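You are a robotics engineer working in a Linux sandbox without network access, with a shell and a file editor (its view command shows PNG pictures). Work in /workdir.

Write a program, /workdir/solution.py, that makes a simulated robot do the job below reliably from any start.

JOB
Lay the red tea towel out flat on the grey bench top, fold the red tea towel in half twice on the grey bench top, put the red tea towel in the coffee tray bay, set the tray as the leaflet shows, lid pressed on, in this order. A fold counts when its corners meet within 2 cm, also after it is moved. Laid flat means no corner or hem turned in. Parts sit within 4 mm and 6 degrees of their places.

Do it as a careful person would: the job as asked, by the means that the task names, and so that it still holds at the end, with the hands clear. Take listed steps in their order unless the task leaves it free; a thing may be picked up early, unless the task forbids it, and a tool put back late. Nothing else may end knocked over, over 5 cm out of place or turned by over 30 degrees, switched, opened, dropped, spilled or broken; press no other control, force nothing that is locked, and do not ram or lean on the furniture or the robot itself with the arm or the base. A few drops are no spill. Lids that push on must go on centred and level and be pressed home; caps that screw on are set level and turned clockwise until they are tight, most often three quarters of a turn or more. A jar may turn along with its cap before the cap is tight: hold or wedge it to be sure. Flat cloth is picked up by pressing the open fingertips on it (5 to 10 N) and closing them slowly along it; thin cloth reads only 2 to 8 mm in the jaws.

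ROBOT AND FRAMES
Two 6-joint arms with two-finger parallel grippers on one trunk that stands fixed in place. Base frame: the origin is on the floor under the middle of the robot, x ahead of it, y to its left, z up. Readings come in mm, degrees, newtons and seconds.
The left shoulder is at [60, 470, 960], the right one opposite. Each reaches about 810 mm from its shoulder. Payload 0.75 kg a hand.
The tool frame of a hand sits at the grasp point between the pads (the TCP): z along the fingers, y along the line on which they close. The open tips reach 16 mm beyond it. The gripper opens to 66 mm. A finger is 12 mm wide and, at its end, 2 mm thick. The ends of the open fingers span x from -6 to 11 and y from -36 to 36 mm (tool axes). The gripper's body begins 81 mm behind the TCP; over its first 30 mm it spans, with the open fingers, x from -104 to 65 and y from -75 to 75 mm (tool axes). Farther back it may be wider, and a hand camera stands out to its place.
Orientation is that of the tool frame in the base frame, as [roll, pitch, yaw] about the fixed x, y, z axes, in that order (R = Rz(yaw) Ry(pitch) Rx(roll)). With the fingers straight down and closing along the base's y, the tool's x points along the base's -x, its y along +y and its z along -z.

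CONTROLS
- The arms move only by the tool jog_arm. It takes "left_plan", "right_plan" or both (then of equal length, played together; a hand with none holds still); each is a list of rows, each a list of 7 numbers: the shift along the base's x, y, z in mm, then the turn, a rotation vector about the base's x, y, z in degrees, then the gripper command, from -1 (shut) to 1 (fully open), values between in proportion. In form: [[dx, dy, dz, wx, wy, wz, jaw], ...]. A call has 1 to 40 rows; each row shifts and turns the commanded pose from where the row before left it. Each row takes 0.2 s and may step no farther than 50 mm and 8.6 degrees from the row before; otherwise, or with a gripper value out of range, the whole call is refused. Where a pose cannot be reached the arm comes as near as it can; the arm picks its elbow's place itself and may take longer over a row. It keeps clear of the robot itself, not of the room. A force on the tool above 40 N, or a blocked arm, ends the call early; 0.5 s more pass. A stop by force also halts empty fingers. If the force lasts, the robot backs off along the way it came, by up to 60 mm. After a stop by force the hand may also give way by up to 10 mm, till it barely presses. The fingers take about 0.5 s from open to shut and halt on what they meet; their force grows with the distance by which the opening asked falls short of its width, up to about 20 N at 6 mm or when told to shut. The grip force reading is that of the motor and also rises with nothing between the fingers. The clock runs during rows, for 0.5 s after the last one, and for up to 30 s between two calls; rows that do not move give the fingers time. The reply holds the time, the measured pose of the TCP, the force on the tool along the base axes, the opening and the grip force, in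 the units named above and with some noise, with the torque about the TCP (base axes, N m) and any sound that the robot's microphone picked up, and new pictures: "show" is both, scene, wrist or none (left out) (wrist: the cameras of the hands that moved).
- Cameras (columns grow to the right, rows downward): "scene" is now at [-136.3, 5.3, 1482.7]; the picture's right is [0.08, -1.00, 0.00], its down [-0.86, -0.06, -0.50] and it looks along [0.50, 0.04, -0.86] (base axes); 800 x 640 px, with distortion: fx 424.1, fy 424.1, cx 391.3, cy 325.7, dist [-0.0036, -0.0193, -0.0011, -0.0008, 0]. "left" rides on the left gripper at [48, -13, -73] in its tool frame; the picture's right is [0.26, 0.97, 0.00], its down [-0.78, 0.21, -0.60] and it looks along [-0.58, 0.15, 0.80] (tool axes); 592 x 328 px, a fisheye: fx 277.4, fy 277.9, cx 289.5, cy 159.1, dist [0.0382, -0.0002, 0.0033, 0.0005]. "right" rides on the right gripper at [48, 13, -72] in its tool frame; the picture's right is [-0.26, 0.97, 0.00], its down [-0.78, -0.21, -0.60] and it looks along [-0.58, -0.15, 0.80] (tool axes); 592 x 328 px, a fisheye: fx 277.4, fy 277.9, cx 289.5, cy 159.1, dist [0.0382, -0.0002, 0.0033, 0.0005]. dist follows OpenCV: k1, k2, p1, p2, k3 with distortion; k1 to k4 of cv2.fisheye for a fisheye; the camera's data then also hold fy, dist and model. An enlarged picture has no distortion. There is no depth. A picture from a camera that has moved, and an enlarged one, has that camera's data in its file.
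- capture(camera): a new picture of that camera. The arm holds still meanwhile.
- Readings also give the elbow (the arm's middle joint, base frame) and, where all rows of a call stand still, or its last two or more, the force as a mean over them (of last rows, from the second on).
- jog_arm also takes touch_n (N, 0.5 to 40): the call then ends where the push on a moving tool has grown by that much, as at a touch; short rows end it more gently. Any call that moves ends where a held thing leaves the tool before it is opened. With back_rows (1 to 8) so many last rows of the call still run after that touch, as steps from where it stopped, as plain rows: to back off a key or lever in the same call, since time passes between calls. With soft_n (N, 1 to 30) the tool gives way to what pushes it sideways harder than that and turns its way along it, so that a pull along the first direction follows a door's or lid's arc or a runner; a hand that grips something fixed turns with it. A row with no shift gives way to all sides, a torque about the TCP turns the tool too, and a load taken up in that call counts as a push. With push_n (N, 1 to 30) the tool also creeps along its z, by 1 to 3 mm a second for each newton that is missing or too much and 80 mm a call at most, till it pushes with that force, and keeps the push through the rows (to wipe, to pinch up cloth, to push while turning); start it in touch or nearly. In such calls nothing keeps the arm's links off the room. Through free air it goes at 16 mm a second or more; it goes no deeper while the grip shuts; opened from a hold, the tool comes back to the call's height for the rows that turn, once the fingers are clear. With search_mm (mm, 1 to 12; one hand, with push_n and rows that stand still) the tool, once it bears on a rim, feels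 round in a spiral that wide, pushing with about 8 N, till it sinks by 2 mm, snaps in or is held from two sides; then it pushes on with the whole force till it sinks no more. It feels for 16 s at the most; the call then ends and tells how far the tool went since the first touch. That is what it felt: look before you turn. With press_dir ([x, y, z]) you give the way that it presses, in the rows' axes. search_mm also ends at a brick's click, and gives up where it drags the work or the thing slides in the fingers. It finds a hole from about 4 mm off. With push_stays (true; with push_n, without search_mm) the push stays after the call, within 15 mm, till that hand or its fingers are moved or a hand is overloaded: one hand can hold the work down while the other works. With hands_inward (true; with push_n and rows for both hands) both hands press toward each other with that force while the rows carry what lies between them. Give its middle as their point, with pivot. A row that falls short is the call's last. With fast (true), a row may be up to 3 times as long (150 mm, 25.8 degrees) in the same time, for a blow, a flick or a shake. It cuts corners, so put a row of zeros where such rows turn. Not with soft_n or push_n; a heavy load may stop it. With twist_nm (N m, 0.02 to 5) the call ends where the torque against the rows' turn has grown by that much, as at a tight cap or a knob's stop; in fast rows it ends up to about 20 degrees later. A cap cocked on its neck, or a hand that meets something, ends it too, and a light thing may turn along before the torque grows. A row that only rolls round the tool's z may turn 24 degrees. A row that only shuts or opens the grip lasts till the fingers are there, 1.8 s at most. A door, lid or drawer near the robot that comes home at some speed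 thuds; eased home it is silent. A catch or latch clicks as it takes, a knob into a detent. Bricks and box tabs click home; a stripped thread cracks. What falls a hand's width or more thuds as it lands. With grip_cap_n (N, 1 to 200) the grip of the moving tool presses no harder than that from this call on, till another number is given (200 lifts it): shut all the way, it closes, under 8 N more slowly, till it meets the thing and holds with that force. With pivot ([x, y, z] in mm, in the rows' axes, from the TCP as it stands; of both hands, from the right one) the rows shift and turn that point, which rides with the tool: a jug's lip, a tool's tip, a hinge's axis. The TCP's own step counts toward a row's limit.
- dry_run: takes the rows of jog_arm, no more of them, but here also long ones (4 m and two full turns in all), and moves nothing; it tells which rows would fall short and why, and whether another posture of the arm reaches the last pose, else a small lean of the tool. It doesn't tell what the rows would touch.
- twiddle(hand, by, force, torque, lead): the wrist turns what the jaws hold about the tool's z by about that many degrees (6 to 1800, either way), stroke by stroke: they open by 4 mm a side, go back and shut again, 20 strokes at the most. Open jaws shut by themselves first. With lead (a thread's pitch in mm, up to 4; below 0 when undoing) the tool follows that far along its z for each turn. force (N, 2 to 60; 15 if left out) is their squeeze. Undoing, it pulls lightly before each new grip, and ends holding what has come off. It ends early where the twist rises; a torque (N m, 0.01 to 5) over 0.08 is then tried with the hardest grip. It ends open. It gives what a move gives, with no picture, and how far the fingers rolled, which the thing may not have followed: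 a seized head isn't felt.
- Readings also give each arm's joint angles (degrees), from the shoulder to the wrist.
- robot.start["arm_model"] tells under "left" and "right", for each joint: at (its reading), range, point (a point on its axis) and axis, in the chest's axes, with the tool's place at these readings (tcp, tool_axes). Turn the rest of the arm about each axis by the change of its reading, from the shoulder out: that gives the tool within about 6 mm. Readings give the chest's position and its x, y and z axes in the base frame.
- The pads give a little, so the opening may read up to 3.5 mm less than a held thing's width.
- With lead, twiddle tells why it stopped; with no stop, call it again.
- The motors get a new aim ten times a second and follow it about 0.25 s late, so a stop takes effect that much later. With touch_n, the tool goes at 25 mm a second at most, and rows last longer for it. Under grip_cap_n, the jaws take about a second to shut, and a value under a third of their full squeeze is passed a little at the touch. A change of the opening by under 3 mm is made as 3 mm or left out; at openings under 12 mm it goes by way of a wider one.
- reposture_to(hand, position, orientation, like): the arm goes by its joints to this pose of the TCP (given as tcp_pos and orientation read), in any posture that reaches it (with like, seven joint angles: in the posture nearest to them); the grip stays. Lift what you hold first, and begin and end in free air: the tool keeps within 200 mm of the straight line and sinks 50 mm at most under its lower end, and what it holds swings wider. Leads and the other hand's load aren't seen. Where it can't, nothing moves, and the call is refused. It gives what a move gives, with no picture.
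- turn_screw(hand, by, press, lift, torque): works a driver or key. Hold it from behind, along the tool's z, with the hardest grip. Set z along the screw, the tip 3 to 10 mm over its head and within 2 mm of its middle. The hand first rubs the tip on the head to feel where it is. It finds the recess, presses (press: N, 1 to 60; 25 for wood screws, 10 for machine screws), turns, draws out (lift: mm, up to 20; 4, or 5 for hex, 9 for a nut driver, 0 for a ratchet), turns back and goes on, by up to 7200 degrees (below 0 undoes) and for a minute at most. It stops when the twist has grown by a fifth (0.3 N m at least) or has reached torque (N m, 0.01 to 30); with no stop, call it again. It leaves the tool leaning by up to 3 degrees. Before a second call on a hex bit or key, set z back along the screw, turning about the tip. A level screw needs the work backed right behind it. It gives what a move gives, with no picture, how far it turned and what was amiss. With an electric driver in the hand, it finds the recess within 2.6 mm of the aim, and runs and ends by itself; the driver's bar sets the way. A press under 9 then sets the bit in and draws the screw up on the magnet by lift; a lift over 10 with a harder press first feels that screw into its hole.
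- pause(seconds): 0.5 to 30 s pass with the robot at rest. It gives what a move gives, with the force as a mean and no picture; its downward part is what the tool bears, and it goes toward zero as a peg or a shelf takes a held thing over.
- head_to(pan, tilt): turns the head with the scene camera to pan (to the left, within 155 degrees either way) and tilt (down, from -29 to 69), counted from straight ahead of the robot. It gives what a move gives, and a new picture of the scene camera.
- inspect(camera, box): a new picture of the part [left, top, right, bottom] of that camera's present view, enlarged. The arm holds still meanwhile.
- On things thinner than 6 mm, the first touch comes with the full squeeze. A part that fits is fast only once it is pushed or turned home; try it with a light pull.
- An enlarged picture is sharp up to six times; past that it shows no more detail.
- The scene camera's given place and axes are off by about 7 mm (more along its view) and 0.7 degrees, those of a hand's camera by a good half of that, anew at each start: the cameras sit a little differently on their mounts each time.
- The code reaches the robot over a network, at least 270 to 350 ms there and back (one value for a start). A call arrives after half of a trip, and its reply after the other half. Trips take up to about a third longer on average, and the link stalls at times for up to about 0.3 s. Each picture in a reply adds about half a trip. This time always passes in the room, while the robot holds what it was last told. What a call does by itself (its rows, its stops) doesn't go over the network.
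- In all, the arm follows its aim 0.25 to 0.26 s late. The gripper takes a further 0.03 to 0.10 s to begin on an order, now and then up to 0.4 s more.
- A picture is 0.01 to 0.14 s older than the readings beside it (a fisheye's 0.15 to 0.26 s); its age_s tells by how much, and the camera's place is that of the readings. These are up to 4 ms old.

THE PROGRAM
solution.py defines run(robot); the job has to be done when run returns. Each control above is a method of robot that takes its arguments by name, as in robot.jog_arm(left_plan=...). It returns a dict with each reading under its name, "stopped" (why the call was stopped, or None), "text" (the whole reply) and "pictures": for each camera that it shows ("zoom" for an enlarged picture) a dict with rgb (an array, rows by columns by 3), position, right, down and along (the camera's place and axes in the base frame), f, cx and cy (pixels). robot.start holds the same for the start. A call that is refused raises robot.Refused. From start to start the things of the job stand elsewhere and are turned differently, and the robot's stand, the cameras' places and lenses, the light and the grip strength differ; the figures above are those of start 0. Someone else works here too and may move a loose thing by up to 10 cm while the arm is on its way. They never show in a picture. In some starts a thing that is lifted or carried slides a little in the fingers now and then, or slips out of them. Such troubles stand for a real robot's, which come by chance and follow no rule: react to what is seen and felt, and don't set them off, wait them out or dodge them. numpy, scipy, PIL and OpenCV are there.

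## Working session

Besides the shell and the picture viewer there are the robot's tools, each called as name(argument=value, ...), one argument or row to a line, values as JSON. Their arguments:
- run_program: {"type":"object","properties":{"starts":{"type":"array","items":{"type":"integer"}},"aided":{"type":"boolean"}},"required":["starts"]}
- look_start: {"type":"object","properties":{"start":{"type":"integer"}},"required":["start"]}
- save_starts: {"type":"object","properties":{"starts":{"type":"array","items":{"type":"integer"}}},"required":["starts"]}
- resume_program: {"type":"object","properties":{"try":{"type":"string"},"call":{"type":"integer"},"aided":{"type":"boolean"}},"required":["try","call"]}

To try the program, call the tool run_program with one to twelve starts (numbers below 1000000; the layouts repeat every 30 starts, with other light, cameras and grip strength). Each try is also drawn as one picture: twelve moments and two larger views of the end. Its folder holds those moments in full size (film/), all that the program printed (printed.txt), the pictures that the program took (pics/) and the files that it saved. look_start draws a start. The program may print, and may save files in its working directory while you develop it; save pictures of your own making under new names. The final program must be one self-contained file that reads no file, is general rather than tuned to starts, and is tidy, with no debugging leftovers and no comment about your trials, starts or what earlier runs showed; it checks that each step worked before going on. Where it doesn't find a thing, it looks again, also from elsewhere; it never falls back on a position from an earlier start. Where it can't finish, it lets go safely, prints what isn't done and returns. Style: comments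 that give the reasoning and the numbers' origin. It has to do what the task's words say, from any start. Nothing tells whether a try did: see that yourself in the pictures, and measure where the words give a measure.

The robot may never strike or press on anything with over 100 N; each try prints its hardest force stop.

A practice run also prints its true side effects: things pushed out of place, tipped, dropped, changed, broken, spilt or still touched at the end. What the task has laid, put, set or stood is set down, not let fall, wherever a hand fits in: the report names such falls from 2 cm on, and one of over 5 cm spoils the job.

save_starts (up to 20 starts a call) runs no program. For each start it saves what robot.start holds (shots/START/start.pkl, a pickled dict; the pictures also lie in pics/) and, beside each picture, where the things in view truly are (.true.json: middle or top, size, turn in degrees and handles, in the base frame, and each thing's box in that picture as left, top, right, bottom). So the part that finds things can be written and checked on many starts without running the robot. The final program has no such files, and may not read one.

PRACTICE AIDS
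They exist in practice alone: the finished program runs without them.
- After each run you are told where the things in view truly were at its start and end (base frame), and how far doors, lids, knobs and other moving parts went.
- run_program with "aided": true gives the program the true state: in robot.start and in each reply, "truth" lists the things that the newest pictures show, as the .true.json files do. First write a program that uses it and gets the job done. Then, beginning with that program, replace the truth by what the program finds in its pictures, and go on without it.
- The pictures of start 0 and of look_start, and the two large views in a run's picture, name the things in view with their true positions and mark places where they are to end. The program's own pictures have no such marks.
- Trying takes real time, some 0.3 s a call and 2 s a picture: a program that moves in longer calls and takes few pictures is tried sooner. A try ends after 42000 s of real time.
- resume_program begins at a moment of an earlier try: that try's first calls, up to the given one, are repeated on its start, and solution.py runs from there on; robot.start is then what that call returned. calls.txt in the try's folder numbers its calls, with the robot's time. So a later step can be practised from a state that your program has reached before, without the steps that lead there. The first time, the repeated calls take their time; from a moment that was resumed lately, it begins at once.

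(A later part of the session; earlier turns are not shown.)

```bash
cd /workdir && ls && wc -l dev/*.py && cat dev/core.py
```

```text
__pycache__
b.sh
be.sh
bx.sh
cl.sh
dev
last.sh
pics
runs
shots
show.sh
solution.py
start0
tmp
z.sh
  366 dev/core.py
  310 dev/crock.py
   38 dev/dbg.py
    6 dev/e.py
   13 dev/e_play.py
   10 dev/e_x.py
  150 dev/fit.py
  155 dev/lay.py
  163 dev/lib0.py
   86 dev/pinch.py
  115 dev/things.py
  169 dev/towel.py
  150 dev/towel_old.py
   46 dev/vis.py
    5 dev/wrap.py
 1782 total
import copy

import cv2
import numpy as np
from scipy import ndimage
from scipy.optimize import least_squares, linear_sum_assignment
from scipy.spatial import cKDTree
from scipy.spatial.transform import Rotation

# ---------------------------------------------------------------------------
# Geometry (mm, degrees, base frame)
# ---------------------------------------------------------------------------

UP = np.array([0.0, 0.0, 1.0])


def vec(*a):
    return np.array(a, float)


def unit(v):
    v = np.asarray(v, float)
    return v / (np.linalg.norm(v) + 1e-12)


def flat(v):
    return vec(v[0], v[1], 0)


def at_height(p, z):
    return vec(p[0], p[1], z)


def dist(a, b):
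    """Distance as seen from above."""
    return float(np.hypot(a[0] - b[0], a[1] - b[1]))


def heading(v):
    return float(np.degrees(np.arctan2(v[1], v[0])))


def toward(deg):
    return vec(np.cos(np.radians(deg)), np.sin(np.radians(deg)), 0)


def wrap(deg):
    return (deg + 180) % 360 - 180


def turn(axis, deg):
    return Rotation.from_rotvec(unit(axis) * deg, degrees=True).as_matrix()


def about_y(deg):
    return turn([0, 1, 0], deg)


def about_z(deg):
    return turn(UP, deg)


def rotation_vector(R):
    return Rotation.from_matrix(R).as_rotvec(degrees=True)


def between(R0, R1, t):
    return Rotation.from_rotvec(rotation_vector(R1 @ R0.T) * t, degrees=True).as_matrix() @ R0


def down(camera_side):
    """Fingers straight down, the hand camera (tool x) toward the given heading."""
    return about_z(camera_side + 180) @ about_y(180)


def leaning(R, way, deg):
    """R with the fingertips swung toward the horizontal direction `way`."""
    return turn(np.cross(flat(way), UP), deg) @ R


# ---------------------------------------------------------------------------
# Cameras
# ---------------------------------------------------------------------------

class View:
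    """One picture with the geometry of the camera that took it."""

    def __init__(self, pic):
        self.rgb = np.ascontiguousarray(pic["rgb"])
        self.position = np.array(pic["position"], float)
        self.axes = np.column_stack([pic["right"], pic["down"], pic["along"]]).astype(float)
        self.f = vec(pic["f"], pic.get("fy", pic["f"]))
        self.centre = vec(pic["cx"], pic["cy"])
        self.k = np.array(pic.get("dist", np.zeros(5)), float)
        self.fisheye = pic.get("model") == "fisheye"

    def corrected(self, error):
        """The same picture from a camera shifted (mm) and turned (degrees) about its own axes."""
        view = copy.copy(self)
        view.position = self.position + self.axes @ error[:3]
        view.axes = self.axes @ Rotation.from_rotvec(error[3:], degrees=True).as_matrix()
        return view

    def _bend(self, xy):
        x, y = xy[..., 0], xy[..., 1]
        k1, k2, p1, p2, k3 = self.k
        r2 = x * x + y * y
        s = 1 + r2 * (k1 + r2 * (k2 + r2 * k3))
        return np.stack([x * s + 2 * p1 * x * y + p2 * (r2 + 2 * x * x),
                         y * s + p1 * (r2 + 2 * y * y) + 2 * p2 * x * y], -1)

    def _spread(self, t):
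        return 1 + sum(k * t ** (2 * i + 2) for i, k in enumerate(self.k))

    def pixel(self, points):
        d = (np.asarray(points, float) - self.position) @ self.axes
        if self.fisheye:
            r = np.hypot(d[..., 0], d[..., 1]) + 1e-9
            t = np.arctan2(r, d[..., 2])
            xy = d[..., :2] * (t * self._spread(t) / r)[..., None]
        else:
            xy = self._bend(d[..., :2] / np.maximum(d[..., 2:], 1e-3))
        return self.centre + self.f * xy

    def ray(self, uv):
        seen = (np.asarray(uv, float) - self.centre) / self.f
        if self.fisheye:
            r = np.linalg.norm(seen, axis=-1, keepdims=True) + 1e-9
            t = r
            for _ in range(6):
                t = r / self._spread(t)
            d = np.concatenate([seen / r * np.sin(t), np.cos(t)], -1)
        else:
            xy = seen
            for _ in range(6):
                xy = xy + seen - self._bend(xy)
            d = np.concatenate([xy, np.ones_like(xy[..., :1])], -1)
            d /= np.linalg.norm(d, axis=-1, keepdims=True)
        return d @ self.axes.T

    def on_level(self, uv, z):
        d = self.ray(uv)
        return self.position + d * ((z - self.position[2]) / np.minimum(d[..., 2], -1e-3))[..., None]


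# ---------------------------------------------------------------------------
# Arms
# ---------------------------------------------------------------------------

# Link lengths and the upper arm's crank, as robot.start["arm_model"] gives them.
UPPER_ARM, FOREARM, HAND, CRANK = 305.9, 300.0, 200.0, 11.31
TIP = 16.0          # the fingertips reach this far beyond the TCP
TIPS = vec(4, 0, TIP)
# Outline of a finger's end as its camera sees it (tool axes, y from the jaw's face), measured in a hand picture.
FINGER = np.array([[13.2, 8.5, -4], [9, 1, TIP], [9, 0.3, TIP], [-1, 0.3, TIP], [-5.4, 0.3, -9]])
FULL_WIDTH = 66.0
# Half the play that friction leaves between aim and reading in waist, shoulder and elbow.
PLAY = vec(0.25, 0.58, 0.48)
# The joints' stiffness in N mm per degree, which matches how the force grows when the hand presses.
STIFFNESS = vec(750, 4600, 4000, 175, 650, 175)


class Arm:
    """One arm. Every move is planned from the measured pose, with the joints' play taken up."""

    def __init__(self, bot, name):
        self.bot, self.name = bot, name
        self.side = 1 if name == "left" else -1
        self.shoulder = vec(60, 470 * self.side, 960)
        self.slack = np.zeros(3)    # the side of its play on which each joint rests, -1 to 1
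        self.strain = np.zeros(6)   # how far each joint's command lies beyond it while the hand bears on something
        self.jaw = 1.0 if self.width > 30 else -1.0
        self.camera_error = np.zeros(6)

    p = property(lambda self: np.array(self.bot.now[self.name + "_tcp_pos"], float))
    R = property(lambda self: Rotation.from_euler("xyz", self.bot.now[self.name + "_orientation"], degrees=True).as_matrix())
    tips = property(lambda self: self.p + self.R @ TIPS)
    width = property(lambda self: self.bot.now[self.name + "_gripper_width"])
    force = property(lambda self: np.array(self.bot.now[self.name + "_ft_force"], float))

    def bearing(self, p):
        return heading(np.asarray(p) - self.shoulder)

    def radial(self, p, pitch, roll=0):
        """The tool in the arm's own plane: pitch 0 is level, 90 down; roll 0 has the camera below."""
        return about_z(self.bearing(p)) @ about_y(90 + pitch) @ about_z(roll)

    def joints(self, p, R):
        """Waist, shoulder, elbow, forearm roll, wrist pitch and wrist roll for a pose."""
        w = p - HAND * R[:, 2] - self.shoulder
        d = min(np.linalg.norm(w), UPPER_ARM + FOREARM - 0.01)
        lift = np.degrees(np.arccos((UPPER_ARM ** 2 + d * d - FOREARM ** 2) / (2 * UPPER_ARM * d)))
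        bend = np.degrees(np.arccos((d * d - UPPER_ARM ** 2 - FOREARM ** 2) / (2 * UPPER_ARM * FOREARM)))
        waist = heading(w)
        shoulder = np.degrees(np.arctan2(np.hypot(w[0], w[1]), w[2])) - lift - CRANK
        M = (about_z(waist) @ about_y(shoulder + bend + CRANK)).T @ R
        pitch, roll = np.degrees(np.arccos(np.clip(M[2, 2], -1, 1))), heading(M[:, 2])
        N = (about_z(roll) @ about_y(pitch)).T @ M
        return vec(waist, shoulder, bend + CRANK, roll, pitch, heading(N[:, 0]))

    def pose(self, q):
        waist = about_z(q[0])
        fore = waist @ about_y(q[1] + q[2])
        R = fore @ about_z(q[3]) @ about_y(q[4]) @ about_z(q[5])
        upper = waist @ about_y(q[1] + CRANK)
        return self.shoulder + UPPER_ARM * upper[:, 2] + FOREARM * fore[:, 2] + HAND * R[:, 2], R

    def reaches(self, p, R):
        """True with a few degrees in hand at the shoulder (70), elbow and wrist (126, 175) limits."""
        q = self.joints(p, R)
        return q[1] < 66 and q[2] > 28 and abs(q[3]) < 168 and 8 < q[4] < 121 and abs(q[5]) < 168

    def _aim(self, p, R):
        """The command that brings the arm to rest at a pose, given its sag and its play."""
        q = self.joints(p, R) + self.strain
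        q[:3] += vec(0, -0.0022 * dist(p, self.shoulder), -0.5) + PLAY * self.slack
        return self.pose(q)

    def aims(self, way):
        """Commands for the present pose and for each (p, R) of a way."""
        p0, R0 = self.p, self.R
        out = [self._aim(p0, R0)]
        self.strain = np.zeros(6)
        for p, R in way:
            p, R = np.asarray(p, float), R0 if R is None else R
            t = 1 - min(1.0, 15 / (np.linalg.norm(p - p0) + 1e-6))
            change = (self.joints(p, R) - self.joints(p0 + (p - p0) * t, between(R0, R, t)))[:3]
            self.slack = np.where(np.abs(change) > 0.09, np.sign(change), self.slack)
            out.append(self._aim(p, R))
            p0, R0 = p, R
        return out

    def arc(self, p, R, n=8, start=None):
        """Waypoints along which all joints turn evenly, so that the wrist never flips."""
        q0, q1 = self.joints(*(start or (self.p, self.R))), self.joints(p, R)
        return [self.pose(q0 + (q1 - q0) * t) for t in np.linspace(0, 1, n + 1)[1:]]

    def move(self, *way, **how):
        return self.bot.move({self: way}, **how)

    def go(self, p, R=None, **how):
        return self.move((p, R), **how)

    def bear(self, p, R, **how):
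        """Aim at a pose below a surface: the soft arm then presses with 0.5 to 1.3 N for each mm."""
        reply = self.go(p, R, **how)
        if not reply["stopped"]:
            self.strain = self.joints(p, R) - self.joints(self.p, self.R)
        return reply

    def load(self, force):
        """Press with the fingertips by so much more. Each joint takes up just its share, so they do not skid."""
        q = self.joints(self.p, self.R)
        levers = np.array([(p + R @ TIPS - self.tips) / np.radians(0.1) for p, R in map(self.pose, q + 0.1 * np.eye(6))])
        p0, R0 = self.pose(q + self.strain)
        self.strain = self.strain + levers @ force / STIFFNESS
        p1, R1 = self.pose(q + self.strain)
        if self.rows([[*(p1 - p0) / 3, *rotation_vector(R1 @ R0.T) / 3, self.jaw]] * 3 + still(self, 3))["stopped"]:
            self.strain = np.zeros(6)
        return self.strain.any()

    def settle(self, p, R, within=1.5, tries=4, **how):
        """Go to a pose and correct until the reading agrees with it."""
        for _ in range(tries):
            self.go(p, R, **how)
            if np.linalg.norm(self.p - p) < within:
                break

    def rows(self, rows, **options):
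        self.jaw = rows[-1][6]
        return self.bot.call("jog_arm", **{self.name + "_plan": np.array(rows, float).tolist()}, **options)

    def grip(self, width, **options):
        return self.rows([[0, 0, 0, 0, 0, 0, jaw_for(width)]], **options)

    def swing(self, p, R, **how):
        return self.move(*self.arc(p, R), **how)

    def look(self):
        return View(self.bot.call("capture", camera=self.name)["pictures"][self.name]).corrected(self.camera_error)

    def calibrate(self):
        """Find the open fingertips in the hand's picture and put its camera right by them.

        The fingers are dark, so this needs something lighter behind them; it tells whether that was so."""
        self.camera_error = np.zeros(6)
        view = self.look()
        light = np.log(cv2.GaussianBlur(view.rgb.max(2).astype(np.float32), (0, 0), 0.7) + 10)
        points, seen, search = [], [], 26
        for side in (-1, 1):
            outline = self.p + ((FINGER + [0, self.width / 2, 0]) * [1, side, 1]) @ self.R.T
            uv = view.pixel(outline)
            left, top = origin = np.floor(uv.min(0)).astype(int) - 5
            columns, rows = np.ceil(uv.max(0)).astype(int) + 6 - origin
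            edge = np.zeros((rows, columns), np.float32)
            for a, b in zip(uv[:-1], uv[1:]):
                outward = 1.5 * side * unit([a[1] - b[1], b[0] - a[0]])
                for point in np.linspace(a, b, 2 * int(np.linalg.norm(b - a)) + 2):
                    for sign in (1, -1):
                        edge[tuple(np.round(point + sign * outward - origin).astype(int)[::-1])] += sign
            window = light[top - search:top + rows + search, left - search:left + columns + search]
            _, contrast, _, at = cv2.minMaxLoc(cv2.matchTemplate(window, edge / edge.clip(0).sum(), cv2.TM_CCORR))
            if contrast < 0.4:
                return False
            points.append(outline[2])
            seen.append(uv[2] + at - search)
        likely = vec(2.5, 2.5, 4, 0.35, 0.35, 0.35)     # the size of the mount's errors, as specified
        self.camera_error = least_squares(
            lambda e: np.concatenate([(view.corrected(e).pixel(points) - seen).ravel(), e / likely]), np.zeros(6)).x
        return True


def still(arm, n):
    return [[0, 0, 0, 0, 0, 0, arm.jaw]] * n


def jaw_for(width):
    return float(np.clip(2 * width / FULL_WIDTH - 1, -1, 1))


class Bot:
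    """The robot with its latest readings."""

    def __init__(self, robot):
        self.robot = robot
        self.now = dict(robot.start)
        self.scene = View(robot.start["pictures"]["scene"]) if "scene" in robot.start.get("pictures", {}) else None
        self.scene_error = np.zeros(6)
        self.left, self.right = Arm(self, "left"), Arm(self, "right")

    def call(self, control, **arguments):
        reply = getattr(self.robot, control)(**arguments)
        self.now.update(reply)
        if "scene" in reply.get("pictures", {}):
            self.scene = View(reply["pictures"]["scene"]).corrected(self.scene_error)
        return reply

    def move(self, ways, step=35, twist=7.5, width=None, **options):
        """Move one arm or both in step through their waypoints; `step` is mm per 0.2 s row."""
        aims = {arm: arm.aims(way) for arm, way in ways.items()}
        plans = {arm: [] for arm in ways}
        for i in range(len(next(iter(ways.values())))):
            legs = {arm: np.concatenate([a[i + 1][0] - a[i][0], rotation_vector(a[i + 1][1] @ a[i][1].T)])
                    for arm, a in aims.items()}
            n = int(np.ceil(max(max(np.linalg.norm(leg[:3]) / step, np.linalg.norm(leg[3:]) / twist, 1)
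                                for leg in legs.values())))
            for arm, leg in legs.items():
                if width is not None:
                    arm.jaw = jaw_for(width)
                plans[arm] += [(leg / n).tolist() + [arm.jaw]] * n
        for first in range(0, len(next(iter(plans.values()))), 40):
            reply = self.call("jog_arm", **{arm.name + "_plan": rows[first:first + 40] for arm, rows in plans.items()},
                              **options)
            if reply["stopped"]:
                break
        return reply

    def zoom(self, point, size):
        """An enlarged picture, `size` scene pixels wide, around a point."""
        rows, columns = self.scene.rgb.shape[:2]
        half = np.minimum(vec(size, 0.8 * size), vec(columns, rows)) / 2
        middle = np.clip(self.scene.pixel(point), half, vec(columns, rows) - half)
        box = [int(a) for a in (*(middle - half), *(middle + half))]
        return View(self.call("inspect", camera="scene", box=box)["pictures"]["zoom"]).corrected(self.scene_error)
```

```bash
cd /workdir && cat dev/crock.py && cat dev/e.py dev/wrap.py dev/dbg.py be.sh cl.sh
```

```text
# ---------------------------------------------------------------------------
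# Setting the tray
# ---------------------------------------------------------------------------

# How far below its top the fingertips reach on each shape, its width there, and the opening that clears it.
GRIPS = {CUP: (25, 53, 66), POT: (25, 50, 66), FLASK: (23, 38, 60), LID: (12, 18, 40)}


def hand_balls(width):
    """Balls (x, y, z, radius) in tool axes that cover the fingers, the body, the camera and its housing."""
    fingers = [(4, side * (width / 2 + out), z, r) for side in (-1, 1)
               for out, z, r in ((1, 12, 4), (3, -4, 7), (7, -25, 11), (14, -50, 16))]
    return vec(*fingers, (0, 50, -100, 26), (0, -50, -100, 26), (52, 13, -78, 18), (-85, 0, -115, 32), (-45, 0, -110, 28))


def clearance(p, R, width, items, leaflet):
    """The least gap between the hand and the crockery, the leaflet or the robot's own platform."""
    balls = hand_balls(width)
    centres = p + balls[:, :3] @ R.T
    sheet = (centres - at_height(leaflet, BENCH)) @ about_z(leaflet[2])
    gaps = [np.maximum(centres[:, 0] - PLATFORM[0], centres[:, 2] - PLATFORM[1]),
            np.maximum(sheet @ np.cross(LEAFLET_SLOPE, vec(0, 1, 0)), abs(sheet[:, 1]) - 210)]
    for item in items:
        above = (centres - item.top) @ item.axis
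        aside = np.linalg.norm(np.cross(centres - item.top, item.axis), axis=1) - item.shape.radius
        gaps.append(np.where(above > 0, np.hypot(above, aside.clip(0)), aside))
    return float((np.min(gaps, 0) - balls[:, 3]).min())


def grip_pose(item, side, lean):
    """The fingers on either side of a thing's top, leaning toward the camera's side so that it looks straight in."""
    R = turn(np.cross(UP, item.axis), item.tilt) @ leaning(down(side), toward(side), lean)
    half = GRIPS[item.shape][0] / 2
    return item.top - half * item.axis - R @ (TIPS - vec(0, 0, half)), R


def plan_grip(arm, item, goal, others, leaflet):
    """One lean for both taking and setting down, and the camera's side for each, leaving the most room."""
    def choices(thing, lean, width):
        for off in (-100, -80, -60, -40, -20, 20, 40, 60, 80, 100):
            side = arm.bearing(thing.top) + off
            p, R = grip_pose(thing, side, lean)
            if all(arm.reaches(p + shift, R) for shift in (25 * toward(side - off), 70 * UP)):
                yield min(clearance(p, R, width, others, leaflet), 9) - 0.01 * abs(off), side, off
    _, width, opening = GRIPS[item.shape]
    plans = [(take + put - 0.05 * abs(lean - 20) - (a * b < 0), lean, first, second)
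             for lean in range(0, 41, 5) for puts in [list(choices(goal, lean, width + 9))]
             for take, first, a in choices(item, lean, opening) for put, second, b in puts]
    L('   plan',np.array(max(plans)) if plans else None)
    return max(plans)[1:] if plans else None


def take(bot, arm, item, side, lean):
    """Grip a piece of crockery. Returns it in tool axes, or None if it was not there or not caught."""
    _, width, opening = GRIPS[item.shape]
    p, R = grip_pose(item, side, lean)
    high = 65 * item.axis + 10 * toward(side)
    arm.move(*travel(arm, p + high, R, 900), width=FULL_WIDTH, step=45)
    arm.calibrate()
    edges = Edges(arm.look())
    poses = item.pose + lattice(range(-39, 40, 3), range(-39, 40, 3), (-10, 0, 10), [0], [0])
    first = max((Item(item.kind, pose).fitted(edges, [2, 2, 4, 3, 3], 1) for pose in peaks(item.shape.score(edges), poses, 5, 4, 2)),
                key=lambda found: found.score)
    L('   first %.2f'%first.score,first.pose-item.pose,arm.camera_error); show(edges.view,first)
    if first.score < 0.25 or dist(first.top, item.top) > 35:
        return None
    # The hand's true lean is some degrees off its reading, so the thing seems to drift as the hand comes down.
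    # Two looks measure that drift and tell where it will end.
    p, before = p + first.top - item.top, arm.p
    low = 27 if item.shape is LID else 33
    arm.settle(p + low * item.axis, R, within=2.5, step=12, width=opening)
    edges = Edges(arm.look())
    second = first.fitted(edges, [2.5, 2.5, 2.5, 3, 3], 3)
    L('   second %.2f'%second.score,second.pose-first.pose); show(edges.view,second)
    if second.score < 0.25:
        return None
    drift = np.clip(flat(second.top - first.top) / ((before - arm.p) @ item.axis), -0.1, 0.1)
    p = p + second.top - first.top + low * drift
    arm.settle(p + (low - 5) * item.axis, R, within=1.5, tries=2, step=8)
    if arm.go(p, R, step=6, touch_n=12)["stopped"] and arm.p[2] > p[2] + 6:
        arm.go(arm.p + 50 * UP, step=12)
        return None
    L('   at grip',arm.p-p); arm.look()
    arm.grip(width + 4)
    arm.grip(0); st(arm,'gripped')
    if abs(arm.width - width) > 6:
        arm.grip(opening)
        arm.go(arm.p + 50 * UP, step=12)
        return None
    return [(item.top - grip_pose(item, side, lean)[0]) @ R, item.axis @ R]


class Sight:
    """Where a hand truly is among the things that the scene camera has mapped."""

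    def __init__(self, arm):
        self.arm, self.offset, self.twist = arm, np.zeros(3), np.eye(3)
        self.sure = False

    p = property(lambda self: self.arm.p + self.offset)
    R = property(lambda self: self.twist @ self.arm.R)

    def _true(self, view):
        view = copy.copy(view)
        view.position, view.axes = self.p + self.twist @ (view.position - self.arm.p), self.twist @ view.axes
        return view

    def look(self, curves, centre):
        """Take a picture, match mapped curves to it, and return it with the camera's true pose."""
        taken = self.arm.look()
        edges = Edges(self._true(taken))
        doubt = vec(2, 2, 2, 0.6, 0.6, 0.6) if self.sure else vec(10, 10, 7, 2.5, 2.5, 2.5)

        def score(errors, blur):
            spin = Rotation.from_rotvec(errors[:, 3:], degrees=True).as_matrix()
            moved = (curves - centre) @ spin.swapaxes(1, 2)[:, None] + centre + errors[:, None, None, :3]
            return edges.support(moved, blur) - 0.003 * ((errors / doubt) ** 2).sum(1)
        best = max((refine(score, np.zeros(6), doubt * reach, 8 * reach if not self.sure else 2) for reach in (0.25, 0.5, 1, 1, 1.5)[:2 if self.sure else 5]),
                   key=lambda r: r[1])
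        for _ in range(5):
            best = max(best, refine(score, best[0], np.minimum(doubt, (2, 2, 5, 2, 2, 0.7)), 2), key=lambda r: r[1])
        error, merit = best
        back = Rotation.from_rotvec(-error[3:], degrees=True).as_matrix()
        self.offset, self.twist = centre + back @ (self.p - centre - error[:3]) - self.arm.p, back @ self.twist
        self.sure, edges.view = merit > 0.19, self._true(taken)
        L('   sight %.2f'%merit,self.offset,rotation_vector(self.twist))
        return edges

    def go(self, p, R, **how):
        self.arm.settle(p - self.offset, self.twist.T @ R, **how)


def lower(sight, foot, seat, entry):
    """Let a held piece down until it bears, and return how high its foot then is above the seat.

    Shoulder and elbow stick whenever they reverse, so they only ever go on down; the wrist steers."""
    arm, idle = sight.arm, 0.0
    for _ in range(30):
        error = seat - sight.p - sight.R @ foot
        height, before = -error[2], arm.p[2]
        aside = 0.8 * flat(error) * (height > entry - 3)
        drop = 0 if height < entry + 7 and np.linalg.norm(aside) > 1 else 4
        lever = arm.R @ (foot + vec(0, 0, HAND))
        spin = np.cross(lever, aside) / (lever @ lever)
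        arm.rows([[*(np.cross(spin, HAND * arm.R[:, 2]) - drop * UP), *np.degrees(spin), arm.jaw]] + still(arm, 1))
        sunk = before - arm.p[2]
        idle = 0 if sunk > 3 or height > entry + 5 else max(0, idle + drop - sunk)
        _t.append('%.0f:%.1f'%(height,np.linalg.norm(error[:2])))
        if idle > (5 if height < 3.5 else 9 if height > entry - 2 else 14) or arm.force[2] > 18:
            break
    arm.slack[1], arm.strain[1] = 1, np.degrees(idle / dist(arm.p, arm.shoulder))
    return (sight.p + sight.R @ foot - seat)[2]
_t=[]

def put(bot, sight, held, goal, side, lean, tray, others):
    """Carry the held piece over its place, line it up by both cameras, and lower it in. False if it was lost."""
    arm, shape = sight.arm, goal.shape
    depth, width, opening = GRIPS[shape]
    p, R = grip_pose(goal, side, lean)
    over = p[2] + max([TRAY_RIM] + [other.top[2] for other in others]) + 16 - goal.foot[2]
    arm.move(*travel(arm, at_height(p, over), R, over), step=22, twist=6)
    inside = [other for other in others if min(dist(ring, other.foot) for ring in placed(RINGS, tray)) < 10]
    free = [edges for ring, edges in zip(RINGS, RING_EDGES) if all(dist(placed(ring, tray), other.foot) > 30 for other in inside)]
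    curves = np.concatenate([placed(np.concatenate([TRAY_WALLS, TRAY_FOOT, *free]), tray)]
                            + [other.shape.outline(other.pose[None], sight.p + 80 * UP)[0] for other in inside])
    entry = 7 if shape is LID else RING_TOP - TRAY_FLOOR
    top, axis = held
    for attempt in range(7):
        if arm.width < width - 8:
            return False
        edges = sight.look(curves, goal.foot)
        item = goal.moved(sight.p + sight.R @ top, sight.R @ axis); g=item.pose
        item = max((item.fitted(edges, reach * vec(2.5, 2.5, 2.5, 3, 3)) for reach in (1, 2.5)), key=lambda one: one.score); show(edges.view,item,curves); h=item
        if attempt:
            aside = item.fitted(Edges(bot.zoom(item.top - 20 * UP, 110)), [1.2, 1.2, 1.2, 2, 2], 3)
            item = Item(item.kind, (item.pose + aside.pose) / 2); L('   hand %.2f scene %.2f'%(h.score,aside.score),h.pose-g,aside.pose-h.pose); tr(bot,item,goal)
        top, axis = (item.top - sight.p) @ sight.R, item.axis @ sight.R
        R = turn(np.cross(item.axis, UP), item.tilt) @ sight.R
        p = goal.top - R @ top
        if not attempt:
            sight.go(at_height(p, sight.p[2]), R, tries=1, step=12)
        if not attempt or item.tilt > 1.5 or dist(item.foot, goal.foot) > 4:
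            sight.go(p + (entry + 16) * UP, R, within=3, tries=2, step=12)
        if attempt:
            height = lower(sight, top - shape.height * axis, goal.foot + 2.2 * (attempt > 2) * toward(90 * attempt), entry)
            L(_n[0],'  down %.1f'%height,' '.join(_t)); _t.clear(); bot.call('capture',camera='scene'); tr(bot,goal.moved(sight.p + sight.R @ top, sight.R @ axis),goal)
            if height < (5.5 if shape is LID else 5):
                break
            arm.move((arm.p + 28 * UP, None), (arm.p + 18 * UP, None), step=8)
            sight.sure = attempt % 2 == 1 or shape is LID
    arm.grip(width + 10)
    arm.go(arm.p + (30 if shape is LID else 60) * UP, step=12)
    return True


def press_lid(sight, goal):
    """Press the knob with the shut fingertips: 25 N seat any lid, and the joints' friction takes about 7 more."""
    arm, R = sight.arm, sight.R
    arm.grip(0)
    tip = min((vec(x, 0, TIP) for x in (0, 8)), key=lambda tip: (R @ tip)[2])
    sight.go(goal.top - R @ tip + 14 * UP, R, within=3, tries=2, step=8)
    h=lower(sight, tip, goal.top, 2); L('   touch %.1f'%h,' '.join(_t),arm.force); _t.clear()
    for _ in range(12):
        if not arm.load(-5 * UP + 0.8 * flat(goal.top - sight.p - sight.R @ tip)) or arm.force[2] > 33.5:
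            break
    L('   press',sight.p+sight.R@tip-goal.top,arm.force); arm.bot.call('capture',camera='scene'); tr(arm.bot,goal,goal)
    arm.move((arm.p, None), (arm.p + 50 * UP, None), step=12)


def stand_clear(bot, arm):
    p = vec(300, 700 * arm.side, 1040)
    arm.move(*travel(arm, p, down(arm.bearing(p) + 90 * np.sign(wrap(heading(arm.R[:, 0]) - arm.bearing(arm.p)))), 930), step=48, twist=8.4)


def find_tray(bot, near):
    edges = Edges(bot.zoom(at_height(near, RING_TOP), 290))
    return search(edges, TRAY_EDGES, near + lattice(range(-112, 113, 7), range(-112, 113, 7), range(-12, 13, 3)), [4, 4, 1.5])


def calibrate_scene(bot, tray):
    """Put the scene camera right along its view, where its error is largest, by the tray's known size."""
    edges = Edges(bot.zoom(at_height(tray, RING_TOP), 260))
    ray = unit(at_height(tray, RING_TOP) - edges.view.position)
    def score(poses, blur):
        return edges.support(placed(TRAY_EDGES, poses[:, :3]) - poses[:, 3, None, None, None] * ray, blur)
    pose, m = max((refine(score, [*tray, 0], [5, 5, 1, 12]) for _ in range(3)), key=lambda r: r[1])
    bot.scene_error[:3] += pose[3] * ray @ edges.view.axes; L('scene',pose,'%.2f'%m)
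    return pose[:3]


def place_of(kind, ring, tray):
    """A piece as it is to stand in a ring; the lid's plug goes 7.8 mm into the pot."""
    height = SHAPES[kind].height + (POT.height - 7.8) * (kind == "lid")
    return Item(kind, [*placed(RINGS[ring] + height * UP, tray), 0, 0])


def sweep(arm, tray, kind):
    """Look for a piece from above with the hand's camera, for when others hide it from the head."""
    found = []
    for spot in tray[:2] + vec((-90, -290), (110, -290), (110, -420), (-90, -420), (0, -110)):
        side = arm.bearing(spot) + 20
        R = leaning(down(side), toward(side), 36)
        arm.move(*travel(arm, at_height(spot, 900) - 48 * R[:, 0] + 72 * R[:, 2], R, 900), width=FULL_WIDTH, step=45)
        found += [item for item in survey(arm.look(), spot, (150, 150), [kind]) if item.score > 0.35]
    return found


def set_piece(bot, sight, goal, done, tray, leaflet, item, loose):
    """Move one piece to its place. Tells whether the hand got hold of it."""
    arm = sight.arm
    plan = plan_grip(arm, item, goal, loose + done, leaflet)
    held = plan and take(bot, arm, item, plan[1], plan[0])
    if held:
        if put(bot, sight, held, goal, plan[2], plan[0], tray, loose + done):
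            if goal.shape is LID:
                press_lid(sight, goal)
        else: L('LOST'); bot.call('capture',camera='scene'); L([x for x in bot.now.get('truth',[]) if x['name'][:5] in ('espre','sugar','milk ')])
    stand_clear(bot, arm)
    return bool(held)


def seen_near(bot, guess):
    """The piece that the head sees close to where one is expected, or None."""
    edges = Edges(bot.zoom(guess.top - 20 * UP, 110))
    found = guess.fitted(edges, [3, 3, 1.5, 4, 4], 4); L('   seen %.2f'%found.score,found.pose-guess.pose); show(edges.view,found)
    return found if found.score > 0.3 and looks_like(guess.kind, edges.view, found.top) else None


def sits(item, goal):
    return item is not None and dist(item.top, goal.top) < 3.6 and item.tilt < 5


def set_tray(bot, tray, leaflet):
    arm = bot.right
    stand_clear(bot, arm)
    bot.call("head_to", pan=-18, tilt=50)
    tray = calibrate_scene(bot, find_tray(bot, tray)[0])
    kinds, _ = read_leaflet(bot.zoom(placed(on_plan(BAY), leaflet), 130), leaflet)
    steps = [(kind, ring) for ring, kind in enumerate(kinds)]
    steps.insert(kinds.index("sugar pot") + 1, ("lid", kinds.index("sugar pot")))
    sight = Sight(arm)
    for count, (kind, ring) in enumerate(steps):
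        item, vain = None, []
        for attempt in range(6):
            goal, done = place_of(kind, ring, tray), [place_of(*step, tray) for step in steps[:count]]
            middle = tray[:2] + (20, -250)
            items = survey(bot.zoom(at_height(middle, 780), 300), middle, (290, 250), SHAPES); L(_n[0],kind,'=====',tray,' '.join('%s%.2f'%(i.kind[:2],i.score) for i in items))
            items = [other for other in items if all(dist(other.top, set_.top) > 20 for set_ in done)]
            if item is None:
                fresh = lambda found: [one for one in found if one.kind == kind and all(dist(one.top, spot) > 20 for spot in vain)]
                item = min(fresh(items), key=lambda one: dist(one.top, goal.top) + 1000 * (one.score < 0.35), default=None)
                if item is not None:
                    item = seen_near(bot, item) or item
                else:
                    item = max(fresh(one for one in sweep(arm, tray, kind) if all(dist(one.top, set_.top) > 35 for set_ in done)),
                               key=lambda one: one.score, default=None); L('   SWEEP',item and (item.score,item.pose))
            if item is None:
                vain = []
                stand_clear(bot, arm)
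                continue
            sight.sure = kind == "lid" and attempt == 0
            if not set_piece(bot, sight, goal, done, tray, leaflet, item, [o for o in items if dist(o.top, item.top) > 25 and o.score > 0.35]):
                vain.append(item.top); L('   VAIN')
            tray = find_tray(bot, tray)[0]
            item = seen_near(bot, place_of(kind, ring, tray)); item and tr(bot,item,place_of(kind, ring, tray))
            if sits(item, place_of(kind, ring, tray)):
                break
        else:
            L('FAILED'); return
    L('ALL DONE')
def run(robot):
    b=Bot(robot); E=Edges(b.scene)
    b.move({a:travel(a,vec(300,700*a.side,1040),down(a.bearing(vec(300,700*a.side,0))+180)) for a in (b.left,b.right)},step=45); b.call('head_to',pan=-5,tilt=50); E=Edges(b.scene)
    q,m=search(E,TRAY_EDGES,lattice(range(330,560,8),range(-250,150,8),(-8,-4,0,4,8)),[5,5,2])
    lf,m2=search(E,LEAFLET_EDGES,lattice(q[0]+np.arange(130,330,8),q[1]+np.arange(-220,60,8),range(-12,13,3)),[5,5,2]); L('tray',q,m,'leaflet',lf,m2)
    set_tray(b,q,lf)
_run=run
def run(robot):
    try: _run(robot)
    except Exception:
        import traceback; L(traceback.format_exc()[-900:])
import pickle
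np.set_printoptions(precision=1,suppress=True,linewidth=170)
_f=open('log.txt','w'); _n=[0]
def L(*a): print(*a,file=_f,flush=True)
_call=Bot.call
def _c(self,control,**k):
    r=_call(self,control,**k); _n[0]+=1
    if r.get('stopped'): L('   STOP',_n[0],r['stopped'][:100])
    for l in r['text'].split('\n'):
        if 'sound' in l or 'short' in l: L('   ',_n[0],l[:140])
    return r
Bot.call=_c
def st(a,tag=''): L(_n[0],tag,a.bot.now['clock'],a.name[0],'p',a.p,'F',a.force,'w',a.width,a.bot.now[a.name+'_grasp_force'])
def towel(b):
    t=[x for x in b.now.get('truth',[]) if x['name']=='red tea towel']
    return t[0] if t else None
def pt(b,tag=''):
    t=towel(b); L(_n[0],tag,'towel',t and (np.array(t['own_corners']).astype(int).tolist(),t['top_z'],t['lies_open']))
def corners(b): return np.array(towel(b)['own_corners'],float)
def thing(b,n): return [x for x in b.now['truth'] if x['name']==n][0]
def look(b,tag,yc=-30):
    v=b.zoom(vec(430,yc,740),400); s=Spread(v); pt(b,tag)
    L('  area %.0f'%(s.area/1000),[(c.point[:2].astype(int).tolist(),int(c.angle),int(c.blunt)) for c in s.corners]); return s
_k=[0]
def dbg(im): _k[0]+=1; cv2.imwrite('dbg%03d.png'%_k[0],im)
def show(v,item,curves=None):
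    im=v.rgb[...,::-1].copy()
    for c,col in ((curves,(255,0,255)),(item.shape.outline(item.pose[None],v.position),(0,255,0))):
        if c is not None:
            for p in v.pixel(c).reshape(-1,2):
                if abs(p).max()<2000: cv2.circle(im,tuple(int(x) for x in p*16),12,col,-1,cv2.LINE_AA,4)
    _k[0]+=1; cv2.imwrite('dbg%03d_%03d.jpg'%(_k[0],_n[0]),im)
def tr(b,item,goal):
    if 'truth' not in b.now: return
    T=[x for x in b.now['truth'] if x['name'] in('espresso cup','sugar pot','milk flask','sugar pot lid') and (x['name']=='sugar pot lid')==(item.kind=='lid')]; t=[x for x in b.now['truth'] if x['name']=='coffee tray']
    if not T or not t: return
    c=(item.top+item.foot)/2; x=min(T,key=lambda x:dist(x['centre'],c)); rings=placed(RINGS,[*t[0]['centre'][:2],t[0]['yaw']+90]); ring=min(rings,key=lambda r:dist(r,goal.top))
    tt=vec(*x['centre'])-at_height(ring,(goal.top+goal.foot)[2]/2); L('      true',tt,x['foot_top_z'] if item.kind=='lid' and 'foot_top_z' in x else '','tilt',x['tilt'],'%.0f'%item.tilt,'ERR',c-(goal.top+goal.foot)/2-tt)
cd /workdir; ./b.sh dev/core.py dev/fit.py dev/things.py dev/towel.py dev/pinch.py dev/crock.py dev/dbg.py dev/lay.py dev/e.py dev/wrap.py
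#!/bin/bash
# cl.sh run: very compact crockery log
for d in /workdir/runs/$1_*; do echo "#### ${d##*/}"; python3 - $d/log.txt <<'PY'
import sys,re
out=''
for l in open(sys.argv[1]):
    if '=====' in l: out+='\n' if len(out.split('\n')[-1])>110 else ' | '; out+=l.split('=====')[0].strip()[:-1].replace(' cup','').replace(' cu','')+':'
    elif m:=re.search(r'down (\S+)',l): out+=' d'+m[1]
    elif m:=re.search(r'sight (\S+)',l): out+=(' s'+m[1]) if float(m[1])<.2 else ''
    elif re.search('VAIN|LOST|SWEEP|FAILED|DONE|press|STOP|sound|reach|Error|File|name',l): out+=' '+re.sub(' +',' ',l.strip())[:90]
print(out)
PY
done
```

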